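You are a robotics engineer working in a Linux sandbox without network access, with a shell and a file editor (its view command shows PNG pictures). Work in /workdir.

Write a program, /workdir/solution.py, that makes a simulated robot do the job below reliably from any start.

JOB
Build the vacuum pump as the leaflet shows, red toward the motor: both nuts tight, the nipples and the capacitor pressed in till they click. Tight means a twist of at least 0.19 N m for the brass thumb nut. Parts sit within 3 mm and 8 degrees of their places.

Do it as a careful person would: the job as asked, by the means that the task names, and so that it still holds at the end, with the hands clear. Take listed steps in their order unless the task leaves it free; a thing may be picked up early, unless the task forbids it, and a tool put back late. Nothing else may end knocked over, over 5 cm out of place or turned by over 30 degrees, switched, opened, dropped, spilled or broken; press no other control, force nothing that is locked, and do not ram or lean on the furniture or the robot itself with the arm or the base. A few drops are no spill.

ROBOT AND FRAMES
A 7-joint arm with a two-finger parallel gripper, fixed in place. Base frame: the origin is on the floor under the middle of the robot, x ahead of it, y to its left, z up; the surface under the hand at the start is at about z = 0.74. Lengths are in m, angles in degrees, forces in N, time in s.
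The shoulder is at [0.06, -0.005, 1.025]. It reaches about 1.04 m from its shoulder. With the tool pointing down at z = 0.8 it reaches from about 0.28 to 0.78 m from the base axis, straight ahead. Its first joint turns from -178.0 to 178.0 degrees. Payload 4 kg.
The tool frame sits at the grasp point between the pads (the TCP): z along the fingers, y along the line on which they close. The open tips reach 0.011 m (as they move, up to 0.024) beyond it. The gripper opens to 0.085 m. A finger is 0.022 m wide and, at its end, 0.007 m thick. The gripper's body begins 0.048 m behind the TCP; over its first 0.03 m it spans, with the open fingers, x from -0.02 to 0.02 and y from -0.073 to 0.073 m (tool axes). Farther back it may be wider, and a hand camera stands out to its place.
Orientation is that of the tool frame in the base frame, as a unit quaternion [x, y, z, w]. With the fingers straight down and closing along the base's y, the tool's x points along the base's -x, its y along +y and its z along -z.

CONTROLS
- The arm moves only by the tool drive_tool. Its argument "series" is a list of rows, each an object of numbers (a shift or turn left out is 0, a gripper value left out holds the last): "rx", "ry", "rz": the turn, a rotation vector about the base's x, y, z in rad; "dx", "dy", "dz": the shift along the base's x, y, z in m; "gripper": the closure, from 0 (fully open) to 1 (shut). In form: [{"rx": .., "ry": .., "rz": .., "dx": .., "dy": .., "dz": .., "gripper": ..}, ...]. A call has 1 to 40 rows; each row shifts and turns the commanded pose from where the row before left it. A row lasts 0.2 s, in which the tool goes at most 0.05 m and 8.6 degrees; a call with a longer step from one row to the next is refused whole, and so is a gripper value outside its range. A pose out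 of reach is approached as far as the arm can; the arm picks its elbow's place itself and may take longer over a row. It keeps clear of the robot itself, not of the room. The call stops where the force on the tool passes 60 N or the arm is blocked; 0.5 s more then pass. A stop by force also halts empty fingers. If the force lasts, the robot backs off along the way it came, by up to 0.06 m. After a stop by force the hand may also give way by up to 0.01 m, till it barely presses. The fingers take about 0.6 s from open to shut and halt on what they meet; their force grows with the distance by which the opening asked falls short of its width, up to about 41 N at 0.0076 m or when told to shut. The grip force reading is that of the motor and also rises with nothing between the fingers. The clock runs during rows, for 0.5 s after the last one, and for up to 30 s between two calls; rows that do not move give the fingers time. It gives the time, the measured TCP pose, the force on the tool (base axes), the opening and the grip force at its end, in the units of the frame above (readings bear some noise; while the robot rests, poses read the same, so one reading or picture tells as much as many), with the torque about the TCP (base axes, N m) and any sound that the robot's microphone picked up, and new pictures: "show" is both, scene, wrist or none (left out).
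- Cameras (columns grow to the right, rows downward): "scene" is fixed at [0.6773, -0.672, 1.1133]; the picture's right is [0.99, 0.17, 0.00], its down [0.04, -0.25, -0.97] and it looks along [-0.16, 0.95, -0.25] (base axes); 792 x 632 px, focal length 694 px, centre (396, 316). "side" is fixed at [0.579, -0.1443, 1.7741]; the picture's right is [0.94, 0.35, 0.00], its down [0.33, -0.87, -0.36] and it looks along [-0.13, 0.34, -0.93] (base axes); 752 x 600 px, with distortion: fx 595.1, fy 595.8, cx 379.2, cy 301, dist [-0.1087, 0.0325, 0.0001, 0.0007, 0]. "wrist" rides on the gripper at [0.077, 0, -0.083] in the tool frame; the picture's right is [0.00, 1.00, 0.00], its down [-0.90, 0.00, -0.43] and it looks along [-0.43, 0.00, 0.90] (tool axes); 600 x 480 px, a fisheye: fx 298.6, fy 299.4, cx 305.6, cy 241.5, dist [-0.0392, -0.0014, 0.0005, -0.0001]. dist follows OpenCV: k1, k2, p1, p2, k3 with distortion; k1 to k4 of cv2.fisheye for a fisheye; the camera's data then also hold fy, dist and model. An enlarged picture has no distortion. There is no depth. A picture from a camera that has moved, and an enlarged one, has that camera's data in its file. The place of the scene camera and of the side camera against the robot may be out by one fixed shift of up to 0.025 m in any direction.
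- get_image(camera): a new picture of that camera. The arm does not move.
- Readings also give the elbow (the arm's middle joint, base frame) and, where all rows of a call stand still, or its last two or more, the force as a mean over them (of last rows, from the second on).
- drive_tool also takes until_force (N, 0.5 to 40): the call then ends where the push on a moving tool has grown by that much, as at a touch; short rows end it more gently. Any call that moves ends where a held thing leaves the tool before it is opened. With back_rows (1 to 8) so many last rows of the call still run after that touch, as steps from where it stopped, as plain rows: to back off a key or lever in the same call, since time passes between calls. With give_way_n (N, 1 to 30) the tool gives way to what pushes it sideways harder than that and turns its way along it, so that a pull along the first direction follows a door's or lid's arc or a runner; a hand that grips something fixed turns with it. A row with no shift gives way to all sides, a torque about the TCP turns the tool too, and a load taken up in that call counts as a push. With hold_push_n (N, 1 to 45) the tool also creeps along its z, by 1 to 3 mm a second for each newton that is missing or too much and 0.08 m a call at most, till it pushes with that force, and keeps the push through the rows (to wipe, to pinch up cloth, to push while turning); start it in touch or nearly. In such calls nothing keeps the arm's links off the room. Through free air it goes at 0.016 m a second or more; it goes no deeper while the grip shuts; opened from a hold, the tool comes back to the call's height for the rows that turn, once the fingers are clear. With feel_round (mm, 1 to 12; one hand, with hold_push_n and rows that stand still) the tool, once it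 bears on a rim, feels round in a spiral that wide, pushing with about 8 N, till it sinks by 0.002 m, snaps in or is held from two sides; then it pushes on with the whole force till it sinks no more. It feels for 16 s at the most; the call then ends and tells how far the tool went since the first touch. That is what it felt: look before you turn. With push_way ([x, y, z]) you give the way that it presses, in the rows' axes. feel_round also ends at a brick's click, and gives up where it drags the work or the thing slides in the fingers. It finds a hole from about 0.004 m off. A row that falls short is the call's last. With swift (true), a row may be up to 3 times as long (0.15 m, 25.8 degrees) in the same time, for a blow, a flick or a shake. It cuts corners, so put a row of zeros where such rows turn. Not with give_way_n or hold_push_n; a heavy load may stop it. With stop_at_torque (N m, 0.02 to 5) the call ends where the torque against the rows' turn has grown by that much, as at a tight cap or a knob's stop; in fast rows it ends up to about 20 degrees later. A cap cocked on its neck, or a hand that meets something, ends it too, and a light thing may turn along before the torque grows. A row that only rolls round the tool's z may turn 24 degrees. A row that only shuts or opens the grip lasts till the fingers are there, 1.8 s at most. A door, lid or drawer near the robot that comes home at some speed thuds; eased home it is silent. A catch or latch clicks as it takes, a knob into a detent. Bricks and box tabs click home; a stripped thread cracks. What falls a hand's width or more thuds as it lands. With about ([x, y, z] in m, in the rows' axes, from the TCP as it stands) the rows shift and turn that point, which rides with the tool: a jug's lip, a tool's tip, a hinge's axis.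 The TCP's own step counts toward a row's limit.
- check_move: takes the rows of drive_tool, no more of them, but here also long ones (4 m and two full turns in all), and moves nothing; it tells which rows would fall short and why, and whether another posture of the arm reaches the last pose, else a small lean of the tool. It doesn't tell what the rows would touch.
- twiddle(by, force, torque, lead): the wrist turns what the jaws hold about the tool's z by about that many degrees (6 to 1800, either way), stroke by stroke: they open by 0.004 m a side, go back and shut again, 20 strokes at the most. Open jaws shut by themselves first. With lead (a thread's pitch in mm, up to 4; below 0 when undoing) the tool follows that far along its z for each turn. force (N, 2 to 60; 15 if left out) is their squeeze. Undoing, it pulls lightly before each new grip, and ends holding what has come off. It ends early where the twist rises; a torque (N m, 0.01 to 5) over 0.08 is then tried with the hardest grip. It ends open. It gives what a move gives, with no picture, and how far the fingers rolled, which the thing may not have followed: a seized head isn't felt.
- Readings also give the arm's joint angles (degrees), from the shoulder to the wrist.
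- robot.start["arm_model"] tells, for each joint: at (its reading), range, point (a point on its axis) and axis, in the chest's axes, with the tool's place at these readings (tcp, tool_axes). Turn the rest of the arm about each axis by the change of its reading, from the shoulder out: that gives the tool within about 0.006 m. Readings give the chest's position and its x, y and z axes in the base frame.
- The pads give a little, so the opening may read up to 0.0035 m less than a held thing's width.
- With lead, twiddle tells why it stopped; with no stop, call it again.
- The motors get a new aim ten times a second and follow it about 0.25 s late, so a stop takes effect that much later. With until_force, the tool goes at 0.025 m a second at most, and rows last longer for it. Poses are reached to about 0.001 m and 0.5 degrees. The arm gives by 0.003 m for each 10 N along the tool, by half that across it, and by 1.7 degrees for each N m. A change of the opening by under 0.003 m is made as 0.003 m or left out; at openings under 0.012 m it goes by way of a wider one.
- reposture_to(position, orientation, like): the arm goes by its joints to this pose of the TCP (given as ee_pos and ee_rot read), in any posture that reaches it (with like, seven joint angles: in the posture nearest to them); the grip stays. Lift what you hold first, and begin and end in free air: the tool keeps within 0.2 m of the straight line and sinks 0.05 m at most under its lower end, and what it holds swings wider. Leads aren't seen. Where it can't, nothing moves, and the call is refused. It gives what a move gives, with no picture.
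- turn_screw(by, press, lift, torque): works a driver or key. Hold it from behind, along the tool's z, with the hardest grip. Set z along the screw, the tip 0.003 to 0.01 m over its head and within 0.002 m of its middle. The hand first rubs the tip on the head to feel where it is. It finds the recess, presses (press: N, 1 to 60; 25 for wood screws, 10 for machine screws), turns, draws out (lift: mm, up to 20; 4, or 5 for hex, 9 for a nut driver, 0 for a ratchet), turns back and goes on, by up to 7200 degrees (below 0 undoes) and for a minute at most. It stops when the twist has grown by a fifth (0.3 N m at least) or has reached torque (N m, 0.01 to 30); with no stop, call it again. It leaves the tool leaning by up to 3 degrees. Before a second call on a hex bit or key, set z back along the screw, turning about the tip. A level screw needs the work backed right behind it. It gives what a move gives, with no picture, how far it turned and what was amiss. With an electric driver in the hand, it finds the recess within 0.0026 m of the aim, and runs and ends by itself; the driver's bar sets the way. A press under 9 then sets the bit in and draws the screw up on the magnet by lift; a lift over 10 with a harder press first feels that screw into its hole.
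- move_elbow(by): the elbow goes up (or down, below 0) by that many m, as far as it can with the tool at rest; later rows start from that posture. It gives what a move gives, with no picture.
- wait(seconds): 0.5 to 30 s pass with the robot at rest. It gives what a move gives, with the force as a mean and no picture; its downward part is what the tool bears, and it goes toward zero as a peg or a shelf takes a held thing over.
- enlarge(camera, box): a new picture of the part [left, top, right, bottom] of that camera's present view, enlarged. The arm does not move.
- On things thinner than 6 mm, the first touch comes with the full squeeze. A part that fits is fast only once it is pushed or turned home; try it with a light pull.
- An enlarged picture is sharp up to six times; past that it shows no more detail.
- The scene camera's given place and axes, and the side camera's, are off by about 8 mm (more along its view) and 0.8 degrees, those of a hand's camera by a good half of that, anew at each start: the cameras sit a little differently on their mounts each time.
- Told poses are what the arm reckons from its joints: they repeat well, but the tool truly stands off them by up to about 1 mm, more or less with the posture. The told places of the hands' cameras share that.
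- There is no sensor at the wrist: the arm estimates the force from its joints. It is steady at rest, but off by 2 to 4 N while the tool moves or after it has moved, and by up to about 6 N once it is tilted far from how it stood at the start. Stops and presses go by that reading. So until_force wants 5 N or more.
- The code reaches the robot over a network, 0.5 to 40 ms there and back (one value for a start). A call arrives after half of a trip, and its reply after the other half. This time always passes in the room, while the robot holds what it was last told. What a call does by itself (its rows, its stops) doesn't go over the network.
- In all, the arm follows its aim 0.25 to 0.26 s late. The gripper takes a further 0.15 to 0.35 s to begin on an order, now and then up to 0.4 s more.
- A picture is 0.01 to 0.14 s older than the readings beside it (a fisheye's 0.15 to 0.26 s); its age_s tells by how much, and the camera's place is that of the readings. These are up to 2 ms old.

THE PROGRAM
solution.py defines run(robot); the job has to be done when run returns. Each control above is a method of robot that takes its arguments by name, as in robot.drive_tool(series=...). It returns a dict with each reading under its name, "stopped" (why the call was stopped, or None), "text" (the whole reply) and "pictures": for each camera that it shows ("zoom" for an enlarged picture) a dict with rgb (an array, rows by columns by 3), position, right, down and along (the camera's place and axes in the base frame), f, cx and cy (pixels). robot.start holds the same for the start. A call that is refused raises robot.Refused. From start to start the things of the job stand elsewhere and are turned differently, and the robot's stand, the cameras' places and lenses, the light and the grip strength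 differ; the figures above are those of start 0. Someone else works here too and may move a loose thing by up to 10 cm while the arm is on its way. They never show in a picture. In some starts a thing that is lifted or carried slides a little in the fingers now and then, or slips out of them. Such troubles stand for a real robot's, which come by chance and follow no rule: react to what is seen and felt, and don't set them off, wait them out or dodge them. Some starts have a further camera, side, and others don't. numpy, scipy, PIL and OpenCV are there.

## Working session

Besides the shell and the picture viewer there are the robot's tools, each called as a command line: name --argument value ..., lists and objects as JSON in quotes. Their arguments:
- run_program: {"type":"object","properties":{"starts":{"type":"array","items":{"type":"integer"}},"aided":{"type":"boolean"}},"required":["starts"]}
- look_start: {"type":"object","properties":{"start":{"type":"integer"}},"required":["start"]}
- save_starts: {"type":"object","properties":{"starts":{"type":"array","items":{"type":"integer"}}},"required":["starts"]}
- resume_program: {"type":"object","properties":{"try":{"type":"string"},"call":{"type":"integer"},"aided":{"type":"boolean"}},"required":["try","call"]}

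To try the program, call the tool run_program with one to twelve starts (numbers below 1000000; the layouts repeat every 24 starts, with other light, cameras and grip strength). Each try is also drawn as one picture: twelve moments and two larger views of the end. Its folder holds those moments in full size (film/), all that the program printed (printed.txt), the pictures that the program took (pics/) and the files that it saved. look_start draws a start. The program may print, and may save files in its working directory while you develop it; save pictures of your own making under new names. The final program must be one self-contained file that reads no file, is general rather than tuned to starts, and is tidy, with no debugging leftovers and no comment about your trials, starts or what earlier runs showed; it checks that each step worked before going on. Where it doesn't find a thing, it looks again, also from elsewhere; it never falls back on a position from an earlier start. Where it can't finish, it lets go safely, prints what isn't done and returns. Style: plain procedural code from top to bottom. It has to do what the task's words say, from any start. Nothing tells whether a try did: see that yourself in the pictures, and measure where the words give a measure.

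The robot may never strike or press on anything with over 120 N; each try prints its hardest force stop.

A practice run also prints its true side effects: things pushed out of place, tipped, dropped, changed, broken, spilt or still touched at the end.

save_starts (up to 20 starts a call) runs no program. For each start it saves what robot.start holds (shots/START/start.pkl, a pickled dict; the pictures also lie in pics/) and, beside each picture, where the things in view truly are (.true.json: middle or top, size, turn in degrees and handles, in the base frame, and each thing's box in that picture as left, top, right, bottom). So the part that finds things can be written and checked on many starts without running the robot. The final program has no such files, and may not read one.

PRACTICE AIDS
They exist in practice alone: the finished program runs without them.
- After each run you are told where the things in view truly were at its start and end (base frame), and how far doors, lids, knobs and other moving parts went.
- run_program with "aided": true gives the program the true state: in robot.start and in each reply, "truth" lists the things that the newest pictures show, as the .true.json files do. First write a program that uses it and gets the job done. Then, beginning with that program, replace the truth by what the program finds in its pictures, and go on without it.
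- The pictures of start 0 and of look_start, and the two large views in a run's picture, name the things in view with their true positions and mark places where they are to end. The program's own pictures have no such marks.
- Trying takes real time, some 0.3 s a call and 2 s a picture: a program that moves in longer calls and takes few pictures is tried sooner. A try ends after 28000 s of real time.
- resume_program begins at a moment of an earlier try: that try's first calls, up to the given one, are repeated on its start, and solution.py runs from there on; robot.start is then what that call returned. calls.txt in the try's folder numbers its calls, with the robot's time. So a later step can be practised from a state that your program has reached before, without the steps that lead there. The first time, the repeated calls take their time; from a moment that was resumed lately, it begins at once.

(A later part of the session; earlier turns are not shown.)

run_program --starts '[0,1,2,3,4,5,6,7,8,9,10,11]' --aided true

```text
start 0: the program ran to its end; ended at 78 s after 46 calls; force stops 0; side effects: none; picture: runs/008_start0/film.png
truly, at the start (base frame, m): piston middle [0.405, 0.227, 0.759], turned -62.0 degrees; diaphragm middle [0.409, 0.583, 0.759], turned -138.0 degrees; chamber plate middle [0.289, 0.462, 0.756], turned -45.0 degrees; valve plate middle [0.216, 0.416, 0.755], turned 116.0 degrees; red valve middle [0.432, 0.192, 0.757], turned 124.0 degrees; blue valve middle [0.479, 0.215, 0.757], turned 78.0 degrees; pump gasket middle [0.455, 0.444, 0.759], turned -45.0 degrees; pump head middle [0.692, 0.111, 0.76], turned 9.0 degrees; steel collar middle [0.898, 0.065, 0.754], turned -12.0 degrees; steel collar middle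 [0.641, -0.004, 0.754], turned -72.0 degrees; brass thumb nut middle [0.719, 0.285, 0.757], turned -157.0 degrees; brass thumb nut middle [0.791, 0.015, 0.757], turned 111.0 degrees; red hose nipple middle [0.581, -0.003, 0.758], turned 46.0 degrees; blue hose nipple middle [0.706, 0.013, 0.758], turned -42.0 degrees; motor capacitor middle [0.743, -0.039, 0.762], turned 70.0 degrees; pump body middle [0.551, 0.278, 0.809], turned -45.0 degrees
truly, at the end (base frame, m): piston middle [0.405, 0.227, 0.759], turned -62.0 degrees; diaphragm middle [0.409, 0.583, 0.759], turned -138.0 degrees; chamber plate middle [0.289, 0.462, 0.756], turned -45.0 degrees; valve plate middle [0.216, 0.416, 0.755], turned 116.0 degrees; red valve middle [0.432, 0.192, 0.757], turned 124.0 degrees; blue valve middle [0.479, 0.215, 0.757], turned 78.0 degrees; pump gasket middle [0.455, 0.444, 0.759], turned -45.0 degrees; pump head middle [0.692, 0.111, 0.76], turned 9.0 degrees; steel collar middle [0.898, 0.065, 0.754], turned -12.0 degrees; steel collar middle [0.641, -0.004, 0.754], turned -72.0 degrees; brass thumb nut middle [0.719, 0.285, 0.757], turned -157.0 degrees; brass thumb nut middle [0.791, 0.015, 0.757], turned 111.0 degrees; red hose nipple middle [0.581, -0.003, 0.758], turned 46.0 degrees; blue hose nipple middle [0.706, 0.013, 0.758], turned -42.0 degrees; motor capacitor middle [0.743, -0.039, 0.762], turned 70.0 degrees; pump body middle [0.551, 0.278, 0.809], turned -45.0 degrees
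0.694419654744202 7.198714017868042
[566.53 235.48 754.09   0.     0.   -44.29]
0.8305203087037556 [564.83 242.85 749.88   0.     0.   -44.91] [-0.8  -5.2   4.62  0.22 -0.07  0.35] 33.0202739238739
25
25
25
50.06822419166565 3298.540987968445
[  5.7  44.6 -41.4  68.4  28.5  76.8  89.3] [-0.57  0.1   0.08 -0.04 -0.11 -0.01] 76.2
[ 18.8  39.1 -13.1  69.1   8.7  72.6 102.5] [-0.29 -0.19 -0.12 -0.04 -0.11 -0.01] 77.9 chest axes: [[1.0, 0.0, 0.0], [0.0, 1.0, 0.0], [0.0, 0.0, 1.0]]

start 1: the program ran to its end; ended at 80 s after 46 calls; force stops 0; side effects: none; picture: runs/008_start1/film.png
truly, at the start (base frame, m): piston middle [0.331, 0.208, 0.759], turned 121.0 degrees; diaphragm middle [0.324, 0.434, 0.763], turned 139.0 degrees; chamber plate middle [0.095, 0.516, 0.756], turned -82.0 degrees; valve plate middle [0.421, 0.153, 0.755], turned 41.0 degrees; red valve middle [0.404, 0.235, 0.757], turned -122.0 degrees; blue valve middle [0.314, 0.324, 0.757], turned -88.0 degrees; pump gasket middle [0.349, 0.48, 0.759], turned -45.0 degrees; pump head middle [0.629, 0.207, 0.76], turned -45.0 degrees; steel collar middle [0.641, -0.08, 0.744], turned -82.0 degrees; steel collar middle [0.61, 0.144, 0.754], turned 0.0 degrees; brass thumb nut middle [0.437, 0.074, 0.757], turned 71.0 degrees; brass thumb nut middle [0.545, 0.104, 0.757], turned 75.0 degrees; red hose nipple middle [0.716, 0.101, 0.758], turned -123.0 degrees; blue hose nipple middle [0.487, -0.002, 0.758], turned -50.0 degrees; motor capacitor middle [0.763, 0.131, 0.763], turned -160.0 degrees; pump body middle [0.445, 0.313, 0.809], turned -45.0 degrees
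truly, at the end (base frame, m): piston middle [0.331, 0.208, 0.759], turned 121.0 degrees; diaphragm middle [0.324, 0.434, 0.763], turned 139.0 degrees; chamber plate middle [0.095, 0.516, 0.756], turned -82.0 degrees; valve plate middle [0.421, 0.153, 0.755], turned 41.0 degrees; red valve middle [0.404, 0.235, 0.757], turned -122.0 degrees; blue valve middle [0.314, 0.324, 0.757], turned -88.0 degrees; pump gasket middle [0.349, 0.48, 0.759], turned -45.0 degrees; pump head middle [0.629, 0.207, 0.76], turned -45.0 degrees; steel collar middle [0.641, -0.08, 0.744], turned -82.0 degrees; steel collar middle [0.61, 0.144, 0.754], turned 0.0 degrees; brass thumb nut middle [0.437, 0.074, 0.757], turned 71.0 degrees; brass thumb nut middle [0.545, 0.104, 0.757], turned 75.0 degrees; red hose nipple middle [0.716, 0.101, 0.758], turned -123.0 degrees; blue hose nipple middle [0.487, -0.002, 0.758], turned -50.0 degrees; motor capacitor middle [0.763, 0.131, 0.763], turned -160.0 degrees; pump body middle [0.445, 0.313, 0.809], turned -45.0 degrees
0.6549852152099813 8.608820915222168
[455.73 282.14 755.92   0.     0.   -45.03]
0.7964454541497159 [458.53 278.61 749.49  -0.    -0.   -44.65] [-0.58  4.01  2.21 -0.35  0.3  -0.66] 36.005781173706055
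25
25
25
50.69611215591431 3312.580751657486
[  8.9  35.6 -43.4  85.7  25.5  68.9  78.1] [-0.5  -0.38  0.09 -0.04 -0.11 -0.  ] 78.5
[ 18.   31.5 -27.   86.   15.2  66.   86.7] [-0.07  0.18  0.09 -0.04 -0.11 -0.  ] 79.8 chest axes: [[1.0, 0.0, 0.0], [0.0, 1.0, 0.0], [0.0, 0.0, 1.0]]

start 2: the program ran to its end; ended at 78 s after 46 calls; force stops 0; side effects: none; picture: runs/008_start2/film.png
truly, at the start (base frame, m): piston middle [0.423, 0.414, 0.759], turned 131.0 degrees; diaphragm middle [0.221, 0.491, 0.757], turned 178.0 degrees; chamber plate middle [0.449, 0.662, 0.753], turned -112.0 degrees; valve plate middle [0.26, 0.363, 0.755], turned -50.0 degrees; red valve middle [0.421, 0.31, 0.757], turned -123.0 degrees; blue valve middle [0.499, 0.26, 0.757], turned 80.0 degrees; pump gasket middle [0.455, 0.515, 0.759], turned -45.0 degrees; pump head middle [0.757, 0.178, 0.76], turned 140.0 degrees; steel collar middle [0.85, 0.106, 0.754], turned 53.0 degrees; steel collar middle [0.728, 0.083, 0.754], turned -174.0 degrees; brass thumb nut middle [0.567, 0.037, 0.749], turned 75.0 degrees; brass thumb nut middle [0.875, 0.167, 0.757], turned -85.0 degrees; red hose nipple middle [0.687, 0.17, 0.758], turned 61.0 degrees; blue hose nipple middle [0.661, 0.08, 0.758], turned 57.0 degrees; motor capacitor middle [0.787, 0.069, 0.763], turned 133.0 degrees; pump body middle [0.551, 0.349, 0.809], turned -45.0 degrees
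truly, at the end (base frame, m): piston middle [0.423, 0.414, 0.759], turned 131.0 degrees; diaphragm middle [0.221, 0.491, 0.757], turned 178.0 degrees; chamber plate middle [0.449, 0.662, 0.753], turned -112.0 degrees; valve plate middle [0.26, 0.363, 0.755], turned -50.0 degrees; red valve middle [0.421, 0.31, 0.757], turned -123.0 degrees; blue valve middle [0.499, 0.26, 0.757], turned 80.0 degrees; pump gasket middle [0.455, 0.515, 0.759], turned -45.0 degrees; pump head middle [0.757, 0.178, 0.76], turned 140.0 degrees; steel collar middle [0.85, 0.106, 0.754], turned 53.0 degrees; steel collar middle [0.728, 0.083, 0.754], turned -174.0 degrees; brass thumb nut middle [0.567, 0.037, 0.749], turned 75.0 degrees; brass thumb nut middle [0.875, 0.167, 0.757], turned -85.0 degrees; red hose nipple middle [0.687, 0.17, 0.758], turned 61.0 degrees; blue hose nipple middle [0.661, 0.08, 0.758], turned 57.0 degrees; motor capacitor middle [0.787, 0.069, 0.763], turned 133.0 degrees; pump body middle [0.551, 0.349, 0.809], turned -45.0 degrees
0.6760441234638525 8.718379259109497
[563.41 315.96 757.51   0.     0.   -44.99]
0.7331993491214372 [566.25 312.51 749.52  -0.    -0.   -43.87] [-3.61  4.47 10.34  0.04 -0.22 -0.99] 35.364198207855225
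25
25
25
49.42670226097107 3312.858987092972
[ 15.1  48.7 -39.2  59.   28.7  80.7  86.8] [-0.21  0.02  0.52 -0.11  0.04 -0.1 ] 76.4
[ 28.4  43.6  -6.8  59.8   4.7  76.8 100.6] [-0.35 -0.12  0.02 -0.11  0.04  0.16] 78.3 chest axes: [[1.0, 0.0, 0.0], [0.0, 1.0, 0.0], [0.0, 0.0, 1.0]]

start 3: the program ran to its end; ended at 81 s after 46 calls; force stops 0; side effects: none; picture: runs/008_start3/film.png
truly, at the start (base frame, m): piston middle [0.378, 0.299, 0.759], turned 56.0 degrees; diaphragm middle [0.386, 0.494, 0.763], turned -159.0 degrees; chamber plate middle [0.32, 0.6, 0.756], turned 79.0 degrees; valve plate middle [0.272, 0.427, 0.755], turned 126.0 degrees; red valve middle [0.416, 0.14, 0.757], turned 179.0 degrees; blue valve middle [0.397, 0.215, 0.757], turned 40.0 degrees; pump gasket middle [0.42, 0.409, 0.759], turned -45.0 degrees; pump head middle [0.583, 0.01, 0.76], turned 10.0 degrees; steel collar middle [0.45, 0.001, 0.744], turned -143.0 degrees; steel collar middle [0.59, -0.091, 0.754], turned 4.0 degrees; brass thumb nut middle [0.511, 0.09, 0.757], turned -3.0 degrees; brass thumb nut middle [0.651, -0.129, 0.757], turned -62.0 degrees; red hose nipple middle [0.664, -0.072, 0.758], turned 133.0 degrees; blue hose nipple middle [0.715, -0.058, 0.758], turned 122.0 degrees; motor capacitor middle [0.835, 0.058, 0.763], turned -179.0 degrees
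truly, at the end (base frame, m): piston middle [0.378, 0.299, 0.759], turned 56.0 degrees; diaphragm middle [0.386, 0.494, 0.763], turned -159.0 degrees; chamber plate middle [0.32, 0.6, 0.756], turned 79.0 degrees; valve plate middle [0.272, 0.427, 0.755], turned 126.0 degrees; red valve middle [0.416, 0.14, 0.757], turned 179.0 degrees; blue valve middle [0.397, 0.215, 0.757], turned 40.0 degrees; pump gasket middle [0.42, 0.409, 0.759], turned -45.0 degrees; pump head middle [0.583, 0.01, 0.76], turned 10.0 degrees; steel collar middle [0.45, 0.001, 0.744], turned -143.0 degrees; steel collar middle [0.59, -0.091, 0.754], turned 4.0 degrees; brass thumb nut middle [0.511, 0.09, 0.757], turned -3.0 degrees; brass thumb nut middle [0.651, -0.129, 0.757], turned -62.0 degrees; red hose nipple middle [0.664, -0.072, 0.758], turned 133.0 degrees; blue hose nipple middle [0.715, -0.058, 0.758], turned 122.0 degrees; motor capacitor middle [0.835, 0.058, 0.763], turned -179.0 degrees; pump body middle [0.515, 0.243, 0.809], turned -45.0 degrees
0.6657090579591146 9.275774002075195
[524.72 202.49 746.13   0.     0.   -45.06]
0.8374057576706696 [528.92 207.37 749.66  -0.     0.01 -44.94] [ 3.96 -0.22 -7.28 -0.17  0.11  0.29] 36.65558218955994
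25
25
25
50.787830114364624 3311.670743227005
[ -0.1  38.8 -42.7  79.9  26.7  71.6  89.8] [-0.16 -0.79  0.36 -0.04 -0.11 -0.4 ] 78.9
[ 17.1  32.6 -11.   80.7   6.5  67.3 105.4] [-0.37 -0.71 -0.04 -0.04 -0.11 -0.25] 80.8 chest axes: [[1.0, 0.0, 0.0], [0.0, 1.0, 0.0], [0.0, 0.0, 1.0]]

start 4: the program ran to its end; ended at 80 s after 46 calls; force stops 0; side effects: none; picture: runs/008_start4/film.png
truly, at the start (base frame, m): piston middle [0.467, 0.23, 0.759], turned 139.0 degrees; diaphragm middle [0.221, 0.546, 0.757], turned 132.0 degrees; chamber plate middle [0.296, 0.395, 0.756], turned -41.0 degrees; valve plate middle [0.167, 0.461, 0.755], turned 140.0 degrees; red valve middle [0.359, 0.252, 0.757], turned 123.0 degrees; blue valve middle [0.395, 0.353, 0.757], turned 20.0 degrees; pump gasket middle [0.42, 0.479, 0.759], turned -45.0 degrees; pump head middle [0.715, 0.183, 0.76], turned 138.0 degrees; steel collar middle [0.484, 0.102, 0.754], turned -3.0 degrees; steel collar middle [0.668, -0.008, 0.754], turned 140.0 degrees; brass thumb nut middle [0.641, 0.362, 0.757], turned -178.0 degrees; brass thumb nut middle [0.6, 0.023, 0.757], turned -175.0 degrees; red hose nipple middle [0.752, 0.081, 0.758], turned -40.0 degrees; blue hose nipple middle [0.636, -0.041, 0.758], turned 121.0 degrees; motor capacitor middle [0.627, 0.077, 0.762], turned 62.0 degrees; pump body middle [0.515, 0.313, 0.809], turned -45.0 degrees
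truly, at the end (base frame, m): piston middle [0.467, 0.23, 0.759], turned 139.0 degrees; diaphragm middle [0.221, 0.546, 0.757], turned 132.0 degrees; chamber plate middle [0.296, 0.395, 0.756], turned -41.0 degrees; valve plate middle [0.167, 0.461, 0.755], turned 140.0 degrees; red valve middle [0.359, 0.252, 0.757], turned 123.0 degrees; blue valve middle [0.395, 0.353, 0.757], turned 20.0 degrees; pump gasket middle [0.42, 0.479, 0.759], turned -45.0 degrees; pump head middle [0.715, 0.183, 0.76], turned 138.0 degrees; steel collar middle [0.484, 0.102, 0.754], turned -3.0 degrees; steel collar middle [0.668, -0.008, 0.754], turned 140.0 degrees; brass thumb nut middle [0.641, 0.362, 0.757], turned -178.0 degrees; brass thumb nut middle [0.6, 0.023, 0.757], turned -175.0 degrees; red hose nipple middle [0.752, 0.081, 0.758], turned -40.0 degrees; blue hose nipple middle [0.636, -0.041, 0.758], turned 121.0 degrees; motor capacitor middle [0.627, 0.077, 0.762], turned 62.0 degrees; pump body middle [0.515, 0.313, 0.809], turned -45.0 degrees
0.6370086853637793 6.889168977737427
[526.69 276.31 757.36   0.     0.   -44.63]
0.8335420500143811 [529.52 278.14 750.08   0.01   0.   -45.08] [ 0.05 -0.36  4.22 -0.03  0.1   0.18] 34.50582408905029
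25
25
25
53.713704109191895 3285.8534660339355
[  9.4  42.9 -42.2  72.   28.3  75.4  83.5] [ 0.06  0.04 -0.02 -0.04 -0.11 -0.29] 78.3
[ 22.5  37.4 -14.9  72.6   9.6  71.2  96.5] [-0.37 -0.23 -0.22 -0.04 -0.11 -0.08] 80.0 chest axes: [[1.0, 0.0, 0.0], [0.0, 1.0, 0.0], [0.0, 0.0, 1.0]]

start 5: the program ran to its end; ended at 77 s after 46 calls; force stops 0; side effects: none; picture: runs/008_start5/film.png
truly, at the start (base frame, m): piston middle [0.516, 0.18, 0.759], turned 125.0 degrees; diaphragm middle [0.442, 0.506, 0.767], turned 121.0 degrees; chamber plate middle [0.247, 0.513, 0.756], turned -101.0 degrees; valve plate middle [0.27, 0.365, 0.755], turned 41.0 degrees; red valve middle [0.413, 0.339, 0.757], turned -69.0 degrees; blue valve middle [0.488, 0.221, 0.757], turned -30.0 degrees; pump gasket middle [0.491, 0.48, 0.759], turned -45.0 degrees; pump head middle [0.77, 0.207, 0.76], turned -45.0 degrees; steel collar middle [0.889, 0.221, 0.744], turned -96.0 degrees; steel collar middle [0.75, 0.122, 0.754], turned -31.0 degrees; brass thumb nut middle [0.38, 0.29, 0.757], turned -112.0 degrees; brass thumb nut middle [0.723, 0.08, 0.757], turned 60.0 degrees; red hose nipple middle [0.723, -0.064, 0.758], turned 99.0 degrees; blue hose nipple middle [0.849, 0.061, 0.758], turned 75.0 degrees; motor capacitor middle [0.878, 0.141, 0.763], turned 138.0 degrees; pump body middle [0.586, 0.313, 0.809], turned -45.0 degrees
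truly, at the end (base frame, m): piston middle [0.516, 0.18, 0.759], turned 125.0 degrees; diaphragm middle [0.442, 0.506, 0.767], turned 121.0 degrees; chamber plate middle [0.247, 0.513, 0.756], turned -101.0 degrees; valve plate middle [0.27, 0.365, 0.755], turned 41.0 degrees; red valve middle [0.413, 0.339, 0.757], turned -69.0 degrees; blue valve middle [0.488, 0.221, 0.757], turned -30.0 degrees; pump gasket middle [0.491, 0.48, 0.759], turned -45.0 degrees; pump head middle [0.77, 0.207, 0.76], turned -45.0 degrees; steel collar middle [0.889, 0.221, 0.744], turned -96.0 degrees; steel collar middle [0.75, 0.122, 0.754], turned -31.0 degrees; brass thumb nut middle [0.38, 0.29, 0.757], turned -112.0 degrees; brass thumb nut middle [0.723, 0.08, 0.757], turned 60.0 degrees; red hose nipple middle [0.723, -0.064, 0.758], turned 99.0 degrees; blue hose nipple middle [0.849, 0.061, 0.758], turned 75.0 degrees; motor capacitor middle [0.878, 0.141, 0.763], turned 138.0 degrees; pump body middle [0.586, 0.313, 0.809], turned -45.0 degrees
0.6923520957583372 6.73566460609436
[599.95 275.49 753.51   0.     0.   -44.12]
0.8523776162301085 [600.59 277.87 749.68   0.    -0.   -44.89] [-0.74 -4.1   1.73 -0.3   0.21  0.22] 32.64769172668457
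25
25
25
48.85568690299988 3298.01385140419
[ 12.6  50.1 -37.2  55.   28.1  82.4  91.5] [ 0.28  0.04  0.38  0.02 -0.26  0.01] 75.9
[ 18.6  47.1 -20.7  55.4  15.4  79.8  98.1] [ 0.    0.18  0.18  0.02 -0.26  0.12] 77.2 chest axes: [[1.0, 0.0, 0.0], [0.0, 1.0, 0.0], [0.0, 0.0, 1.0]]

start 6: the program ran to its end; ended at 78 s after 46 calls; force stops 0; side effects: none; picture: runs/008_start6/film.png
truly, at the start (base frame, m): piston middle [0.304, 0.38, 0.759], turned -75.0 degrees; diaphragm middle [0.232, 0.533, 0.757], turned 105.0 degrees; chamber plate middle [0.122, 0.672, 0.756], turned 110.0 degrees; valve plate middle [0.366, 0.284, 0.755], turned 96.0 degrees; red valve middle [0.38, 0.399, 0.757], turned -42.0 degrees; blue valve middle [0.337, 0.431, 0.757], turned 19.0 degrees; pump gasket middle [0.349, 0.621, 0.759], turned -45.0 degrees; pump head middle [0.629, 0.349, 0.76], turned -45.0 degrees; steel collar middle [0.528, 0.264, 0.754], turned -125.0 degrees; steel collar middle [0.701, 0.238, 0.754], turned -109.0 degrees; brass thumb nut middle [0.509, 0.352, 0.757], turned -72.0 degrees; brass thumb nut middle [0.567, 0.078, 0.757], turned 99.0 degrees; red hose nipple middle [0.613, 0.123, 0.758], turned 143.0 degrees; blue hose nipple middle [0.69, 0.283, 0.758], turned -131.0 degrees; motor capacitor middle [0.626, 0.276, 0.762], turned 55.0 degrees; pump body middle [0.445, 0.455, 0.809], turned -45.0 degrees
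truly, at the end (base frame, m): piston middle [0.304, 0.38, 0.759], turned -75.0 degrees; diaphragm middle [0.232, 0.533, 0.757], turned 105.0 degrees; chamber plate middle [0.122, 0.672, 0.756], turned 110.0 degrees; valve plate middle [0.366, 0.284, 0.755], turned 96.0 degrees; red valve middle [0.38, 0.399, 0.757], turned -42.0 degrees; blue valve middle [0.337, 0.431, 0.757], turned 19.0 degrees; pump gasket middle [0.349, 0.621, 0.759], turned -45.0 degrees; pump head middle [0.629, 0.349, 0.76], turned -45.0 degrees; steel collar middle [0.528, 0.264, 0.754], turned -125.0 degrees; steel collar middle [0.701, 0.238, 0.754], turned -109.0 degrees; brass thumb nut middle [0.509, 0.352, 0.757], turned -72.0 degrees; brass thumb nut middle [0.567, 0.078, 0.757], turned 99.0 degrees; red hose nipple middle [0.613, 0.123, 0.758], turned 143.0 degrees; blue hose nipple middle [0.69, 0.283, 0.758], turned -131.0 degrees; motor capacitor middle [0.626, 0.276, 0.762], turned 55.0 degrees; pump body middle [0.445, 0.455, 0.809], turned -45.0 degrees
0.6667160061728237 6.583554029464722
[460.33 416.15 750.5    0.     0.   -45.29]
0.8401271653190661 [459.51 419.14 749.46  -0.    -0.   -44.97] [ 1.47 -2.16 -1.99  0.27 -0.11 -0.52] 34.78760075569153
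25
25
25
52.04169678688049 3285.6565792560577
[ 28.1  46.7 -40.6  63.7  28.9  78.8  69.7] [ 0.38 -0.47  0.16 -0.26 -0.02 -0.18] 76.4
[42.3 41.3 -7.9 64.3  5.3 74.6 84.3] [-0.32  0.11  0.06 -0.11  0.04 -0.07] 78.3 chest axes: [[1.0, 0.0, 0.0], [0.0, 1.0, 0.0], [0.0, 0.0, 1.0]]

start 7: the program ran to its end; ended at 81 s after 46 calls; force stops 0; side effects: none; picture: runs/008_start7/film.png
truly, at the start (base frame, m): piston middle [0.278, 0.351, 0.759], turned 30.0 degrees; diaphragm middle [0.195, 0.596, 0.761], turned 0.0 degrees; chamber plate middle [0.248, 0.215, 0.754], turned -40.0 degrees; valve plate middle [0.096, 0.424, 0.755], turned 52.0 degrees; red valve middle [0.344, 0.256, 0.757], turned -63.0 degrees; blue valve middle [0.245, 0.317, 0.757], turned 137.0 degrees; pump gasket middle [0.349, 0.479, 0.759], turned -45.0 degrees; pump head middle [0.755, 0.148, 0.76], turned 76.0 degrees; steel collar middle [0.303, 0.147, 0.744], turned -69.0 degrees; steel collar middle [0.619, 0.132, 0.754], turned 47.0 degrees; brass thumb nut middle [0.443, 0.155, 0.757], turned 121.0 degrees; brass thumb nut middle [0.537, 0.098, 0.757], turned 120.0 degrees; red hose nipple middle [0.681, 0.06, 0.758], turned 61.0 degrees; blue hose nipple middle [0.547, 0.025, 0.758], turned 114.0 degrees; motor capacitor middle [0.619, 0.011, 0.762], turned 28.0 degrees; pump body middle [0.445, 0.313, 0.809], turned -45.0 degrees
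truly, at the end (base frame, m): piston middle [0.278, 0.351, 0.759], turned 30.0 degrees; diaphragm middle [0.195, 0.596, 0.761], turned 0.0 degrees; chamber plate middle [0.248, 0.215, 0.754], turned -40.0 degrees; valve plate middle [0.096, 0.424, 0.755], turned 52.0 degrees; red valve middle [0.344, 0.256, 0.757], turned -63.0 degrees; blue valve middle [0.245, 0.317, 0.757], turned 137.0 degrees; pump gasket middle [0.349, 0.479, 0.759], turned -45.0 degrees; pump head middle [0.755, 0.148, 0.76], turned 76.0 degrees; steel collar middle [0.303, 0.147, 0.744], turned -69.0 degrees; steel collar middle [0.619, 0.132, 0.754], turned 47.0 degrees; brass thumb nut middle [0.443, 0.155, 0.757], turned 121.0 degrees; brass thumb nut middle [0.537, 0.098, 0.757], turned 120.0 degrees; red hose nipple middle [0.681, 0.06, 0.758], turned 61.0 degrees; blue hose nipple middle [0.547, 0.025, 0.758], turned 114.0 degrees; motor capacitor middle [0.619, 0.011, 0.762], turned 28.0 degrees; pump body middle [0.445, 0.313, 0.809], turned -45.0 degrees
0.670565322019758 6.571377992630005
[461.26 278.48 750.36   0.     0.   -45.54]
0.8384276587973593 [458.22 278.31 750.34   0.    -0.   -44.88] [-2.78  0.14 -2.16  0.2   0.03 -0.41] 33.08069443702698
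25
25
25
50.8349711894989 3297.8108522892
[  8.8  35.4 -43.4  85.7  25.4  68.9  77.9] [-0.86 -0.29 -0.16 -0.04 -0.11  0.13] 79.5
[ 18.1  31.3 -26.8  86.1  15.   66.1  86.5] [-0.36 -0.37 -0.36 -0.04 -0.11  0.02] 80.8 chest axes: [[1.0, 0.0, 0.0], [0.0, 1.0, 0.0], [0.0, 0.0, 1.0]]

start 8: the program ran to its end; ended at 81 s after 46 calls; force stops 0; side effects: none; picture: runs/008_start8/film.png
truly, at the start (base frame, m): piston middle [0.557, 0.321, 0.759], turned 115.0 degrees; diaphragm middle [0.724, 0.438, 0.756], turned -12.0 degrees; chamber plate middle [0.47, 0.545, 0.756], turned -19.0 degrees; valve plate middle [0.395, 0.417, 0.755], turned 87.0 degrees; red valve middle [0.455, 0.3, 0.757], turned 138.0 degrees; blue valve middle [0.462, 0.126, 0.757], turned -75.0 degrees; pump gasket middle [0.636, 0.342, 0.759], turned -90.0 degrees; pump head middle [0.653, -0.057, 0.76], turned 88.0 degrees; steel collar middle [0.726, 0.155, 0.748], turned -89.0 degrees; steel collar middle [0.483, -0.111, 0.754], turned 14.0 degrees; brass thumb nut middle [0.424, -0.029, 0.757], turned 85.0 degrees; brass thumb nut middle [0.538, -0.154, 0.757], turned 5.0 degrees; red hose nipple middle [0.683, -0.155, 0.758], turned -164.0 degrees; blue hose nipple middle [0.416, -0.148, 0.758], turned 45.0 degrees; motor capacitor middle [0.476, -0.18, 0.762], turned 18.0 degrees; pump body middle [0.586, 0.157, 0.809], turned -90.0 degrees
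truly, at the end (base frame, m): piston middle [0.557, 0.321, 0.759], turned 115.0 degrees; diaphragm middle [0.724, 0.438, 0.756], turned -12.0 degrees; chamber plate middle [0.47, 0.545, 0.756], turned -19.0 degrees; valve plate middle [0.395, 0.417, 0.755], turned 87.0 degrees; red valve middle [0.455, 0.3, 0.757], turned 138.0 degrees; blue valve middle [0.462, 0.126, 0.757], turned -75.0 degrees; pump gasket middle [0.636, 0.342, 0.759], turned -90.0 degrees; pump head middle [0.653, -0.057, 0.76], turned 88.0 degrees; steel collar middle [0.726, 0.155, 0.748], turned -89.0 degrees; steel collar middle [0.483, -0.111, 0.754], turned 14.0 degrees; brass thumb nut middle [0.424, -0.029, 0.757], turned 85.0 degrees; brass thumb nut middle [0.538, -0.154, 0.757], turned 5.0 degrees; red hose nipple middle [0.683, -0.155, 0.758], turned -164.0 degrees; blue hose nipple middle [0.416, -0.148, 0.758], turned 45.0 degrees; motor capacitor middle [0.476, -0.18, 0.762], turned 18.0 degrees; pump body middle [0.586, 0.157, 0.809], turned -90.0 degrees
0.6084198545198618 6.7355828285217285
[569.23 119.26 759.6    0.     0.   -89.94]
0.8482606884895704 [570.8  122.43 749.91  -0.    -0.   -89.93] [-4.08 -3.4  10.   -0.18  0.14 -0.26] 32.733914852142334
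25
25
25
48.26025366783142 3296.223863363266
[ -9.5  40.1 -42.2  77.1  26.8  72.7  55.5] [-0.34 -0.   -0.09 -0.08  0.24  0.04] 79.1
[  7.1  34.2 -10.4  77.8   6.1  68.5  71. ] [-0.14  0.2  -0.19 -0.08  0.24  0.04] 80.9 chest axes: [[1.0, 0.0, 0.0], [0.0, 1.0, 0.0], [0.0, 0.0, 1.0]]

start 9: the program ran to its end; ended at 78 s after 46 calls; force stops 0; side effects: none; picture: runs/008_start9/film.png
truly, at the start (base frame, m): piston middle [0.438, 0.377, 0.759], turned -45.0 degrees; diaphragm middle [0.428, 0.527, 0.766], turned 173.0 degrees; chamber plate middle [0.452, 0.19, 0.756], turned -120.0 degrees; valve plate middle [0.267, 0.395, 0.755], turned 39.0 degrees; red valve middle [0.495, 0.279, 0.757], turned -34.0 degrees; blue valve middle [0.439, 0.295, 0.757], turned 28.0 degrees; pump gasket middle [0.491, 0.479, 0.759], turned -45.0 degrees; pump head middle [0.718, -0.062, 0.76], turned -151.0 degrees; steel collar middle [0.609, 0.158, 0.754], turned -156.0 degrees; steel collar middle [0.606, 0.026, 0.754], turned -29.0 degrees; brass thumb nut middle [0.36, 0.295, 0.757], turned -10.0 degrees; brass thumb nut middle [0.703, 0.038, 0.757], turned -33.0 degrees; red hose nipple middle [0.807, 0.004, 0.758], turned 98.0 degrees; blue hose nipple middle [0.781, 0.111, 0.758], turned 85.0 degrees; motor capacitor middle [0.851, 0.076, 0.762], turned 16.0 degrees; pump body middle [0.586, 0.313, 0.809], turned -45.0 degrees
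truly, at the end (base frame, m): piston middle [0.438, 0.377, 0.759], turned -45.0 degrees; diaphragm middle [0.428, 0.527, 0.766], turned 173.0 degrees; chamber plate middle [0.452, 0.19, 0.756], turned -120.0 degrees; valve plate middle [0.267, 0.395, 0.755], turned 39.0 degrees; red valve middle [0.495, 0.279, 0.757], turned -34.0 degrees; blue valve middle [0.439, 0.295, 0.757], turned 28.0 degrees; pump gasket middle [0.491, 0.479, 0.759], turned -45.0 degrees; pump head middle [0.718, -0.062, 0.76], turned -151.0 degrees; steel collar middle [0.609, 0.158, 0.754], turned -156.0 degrees; steel collar middle [0.606, 0.026, 0.754], turned -29.0 degrees; brass thumb nut middle [0.36, 0.295, 0.757], turned -10.0 degrees; brass thumb nut middle [0.703, 0.038, 0.757], turned -33.0 degrees; red hose nipple middle [0.807, 0.004, 0.758], turned 98.0 degrees; blue hose nipple middle [0.781, 0.111, 0.758], turned 85.0 degrees; motor capacitor middle [0.851, 0.076, 0.762], turned 16.0 degrees; pump body middle [0.586, 0.313, 0.809], turned -45.0 degrees
0.5459711100686273 7.2478415966033936
[602.09 279.06 749.12   0.     0.   -44.9 ]
0.8139153455824913 [600.55 277.93 749.76  -0.    -0.01 -44.91] [-0.44  1.63 -4.03 -0.1  -0.25 -0.02] 35.01896357536316
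25
25
25
52.12291717529297 3286.007145881653
[ 12.4  50.3 -37.7  54.8  28.4  82.6  91.6] [-0.15  0.24  0.16 -0.04 -0.11 -0.11] 76.8
[ 18.9  47.  -19.9  55.2  14.8  79.9  98.6] [-0.08  0.02 -0.04  0.11 -0.04 -0.01] 78.2 chest axes: [[1.0, 0.0, 0.0], [0.0, 1.0, 0.0], [0.0, 0.0, 1.0]]

start 10: the program ran to its end; ended at 78 s after 46 calls; force stops 0; side effects: none; picture: runs/008_start10/film.png
truly, at the start (base frame, m): piston middle [0.44, 0.273, 0.759], turned -136.0 degrees; diaphragm middle [0.387, 0.413, 0.757], turned -140.0 degrees; chamber plate middle [0.294, 0.447, 0.756], turned 41.0 degrees; valve plate middle [0.422, 0.124, 0.755], turned -31.0 degrees; red valve middle [0.469, 0.247, 0.757], turned -123.0 degrees; blue valve middle [0.475, 0.163, 0.757], turned 67.0 degrees; pump gasket middle [0.491, 0.409, 0.759], turned -45.0 degrees; pump head middle [0.77, 0.136, 0.76], turned -45.0 degrees; steel collar middle [0.484, 0.077, 0.754], turned 41.0 degrees; steel collar middle [0.701, -0.056, 0.754], turned 6.0 degrees; brass thumb nut middle [0.655, 0.078, 0.757], turned 24.0 degrees; brass thumb nut middle [0.917, 0.063, 0.757], turned 61.0 degrees; red hose nipple middle [0.743, 0.08, 0.758], turned -17.0 degrees; blue hose nipple middle [0.873, 0.005, 0.758], turned 119.0 degrees; motor capacitor middle [0.757, -0.023, 0.762], turned -46.0 degrees; pump body middle [0.586, 0.243, 0.809], turned -45.0 degrees
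truly, at the end (base frame, m): piston middle [0.44, 0.273, 0.759], turned -136.0 degrees; diaphragm middle [0.387, 0.413, 0.757], turned -140.0 degrees; chamber plate middle [0.294, 0.447, 0.756], turned 41.0 degrees; valve plate middle [0.422, 0.124, 0.755], turned -31.0 degrees; red valve middle [0.469, 0.247, 0.757], turned -123.0 degrees; blue valve middle [0.475, 0.163, 0.757], turned 67.0 degrees; pump gasket middle [0.491, 0.409, 0.759], turned -45.0 degrees; pump head middle [0.77, 0.136, 0.76], turned -45.0 degrees; steel collar middle [0.484, 0.077, 0.754], turned 41.0 degrees; steel collar middle [0.701, -0.056, 0.754], turned 6.0 degrees; brass thumb nut middle [0.655, 0.078, 0.757], turned 24.0 degrees; brass thumb nut middle [0.917, 0.063, 0.757], turned 61.0 degrees; red hose nipple middle [0.743, 0.08, 0.758], turned -17.0 degrees; blue hose nipple middle [0.873, 0.005, 0.758], turned 119.0 degrees; motor capacitor middle [0.757, -0.023, 0.762], turned -46.0 degrees; pump body middle [0.586, 0.243, 0.809], turned -45.0 degrees
0.6725785967424838 6.131429433822632
[596.9  207.44 748.81   0.     0.   -44.43]
0.7960218190899597 [601.04 207.72 749.03  -0.    -0.01 -44.95] [ 7.59 -0.51 -6.27  0.03 -0.2   0.41] 32.24573254585266
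25
25
25
46.41675662994385 3311.9620933532715
[  2.6  46.9 -40.8  63.7  29.1  78.6  94.8] [-0.01  0.11  0.43 -0.3  -0.12  0.1 ] 75.5
[ 16.2  41.5  -9.8  64.4   6.7  74.5 108.6] [ 0.55 -0.05 -0.07 -0.19 -0.17  0.2 ] 77.6 chest axes: [[1.0, 0.0, 0.0], [0.0, 1.0, 0.0], [0.0, 0.0, 1.0]]

start 11: the program ran to its end; ended at 81 s after 46 calls; force stops 0; side effects: none; picture: runs/008_start11/film.png
truly, at the start (base frame, m): piston middle [0.327, 0.38, 0.759], turned 36.0 degrees; diaphragm middle [0.172, 0.305, 0.757], turned -53.0 degrees; chamber plate middle [0.088, 0.457, 0.756], turned -164.0 degrees; valve plate middle [0.324, 0.612, 0.755], turned 35.0 degrees; red valve middle [0.371, 0.241, 0.757], turned -127.0 degrees; blue valve middle [0.264, 0.307, 0.757], turned 52.0 degrees; pump gasket middle [0.349, 0.479, 0.759], turned -45.0 degrees; pump head middle [0.746, 0.1, 0.76], turned 29.0 degrees; steel collar middle [0.385, 0.131, 0.754], turned 95.0 degrees; steel collar middle [0.673, 0.025, 0.754], turned 126.0 degrees; brass thumb nut middle [0.337, 0.198, 0.757], turned 162.0 degrees; brass thumb nut middle [0.596, 0.146, 0.757], turned 44.0 degrees; red hose nipple middle [0.523, 0.013, 0.758], turned 132.0 degrees; blue hose nipple middle [0.494, 0.031, 0.758], turned 19.0 degrees; motor capacitor middle [0.568, 0.004, 0.762], turned 31.0 degrees; pump body middle [0.445, 0.313, 0.809], turned -45.0 degrees
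truly, at the end (base frame, m): piston middle [0.327, 0.38, 0.759], turned 36.0 degrees; diaphragm middle [0.172, 0.305, 0.757], turned -53.0 degrees; chamber plate middle [0.088, 0.457, 0.756], turned -164.0 degrees; valve plate middle [0.324, 0.612, 0.755], turned 35.0 degrees; red valve middle [0.371, 0.241, 0.757], turned -127.0 degrees; blue valve middle [0.264, 0.307, 0.757], turned 52.0 degrees; pump gasket middle [0.349, 0.479, 0.759], turned -45.0 degrees; pump head middle [0.746, 0.1, 0.76], turned 29.0 degrees; steel collar middle [0.385, 0.131, 0.754], turned 95.0 degrees; steel collar middle [0.673, 0.025, 0.754], turned 126.0 degrees; brass thumb nut middle [0.337, 0.198, 0.757], turned 162.0 degrees; brass thumb nut middle [0.596, 0.146, 0.757], turned 44.0 degrees; red hose nipple middle [0.523, 0.013, 0.758], turned 132.0 degrees; blue hose nipple middle [0.494, 0.031, 0.758], turned 19.0 degrees; motor capacitor middle [0.568, 0.004, 0.762], turned 31.0 degrees; pump body middle [0.445, 0.313, 0.809], turned -45.0 degrees
0.6876965462723843 7.276777982711792
[454.61 275.24 751.12   0.     0.   -44.36]
0.8409834177385921 [458.97 277.27 749.89  -0.01  -0.   -44.99] [ 1.92  1.07  1.96 -0.28  0.12  0.56] 35.47040128707886
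25
25
25
53.256120443344116 3285.6414947509766
[  9.   35.2 -42.9  85.9  25.1  68.5  78.3] [ 0.48  0.08 -0.01 -0.3  -0.12 -0.09] 79.3
[ 17.9  31.4 -26.8  86.2  15.   65.8  86.5] [ 0.41  0.15  0.09 -0.15 -0.06  0.02] 80.7 chest axes: [[1.0, 0.0, 0.0], [0.0, 1.0, 0.0], [0.0, 0.0, 1.0]]
```

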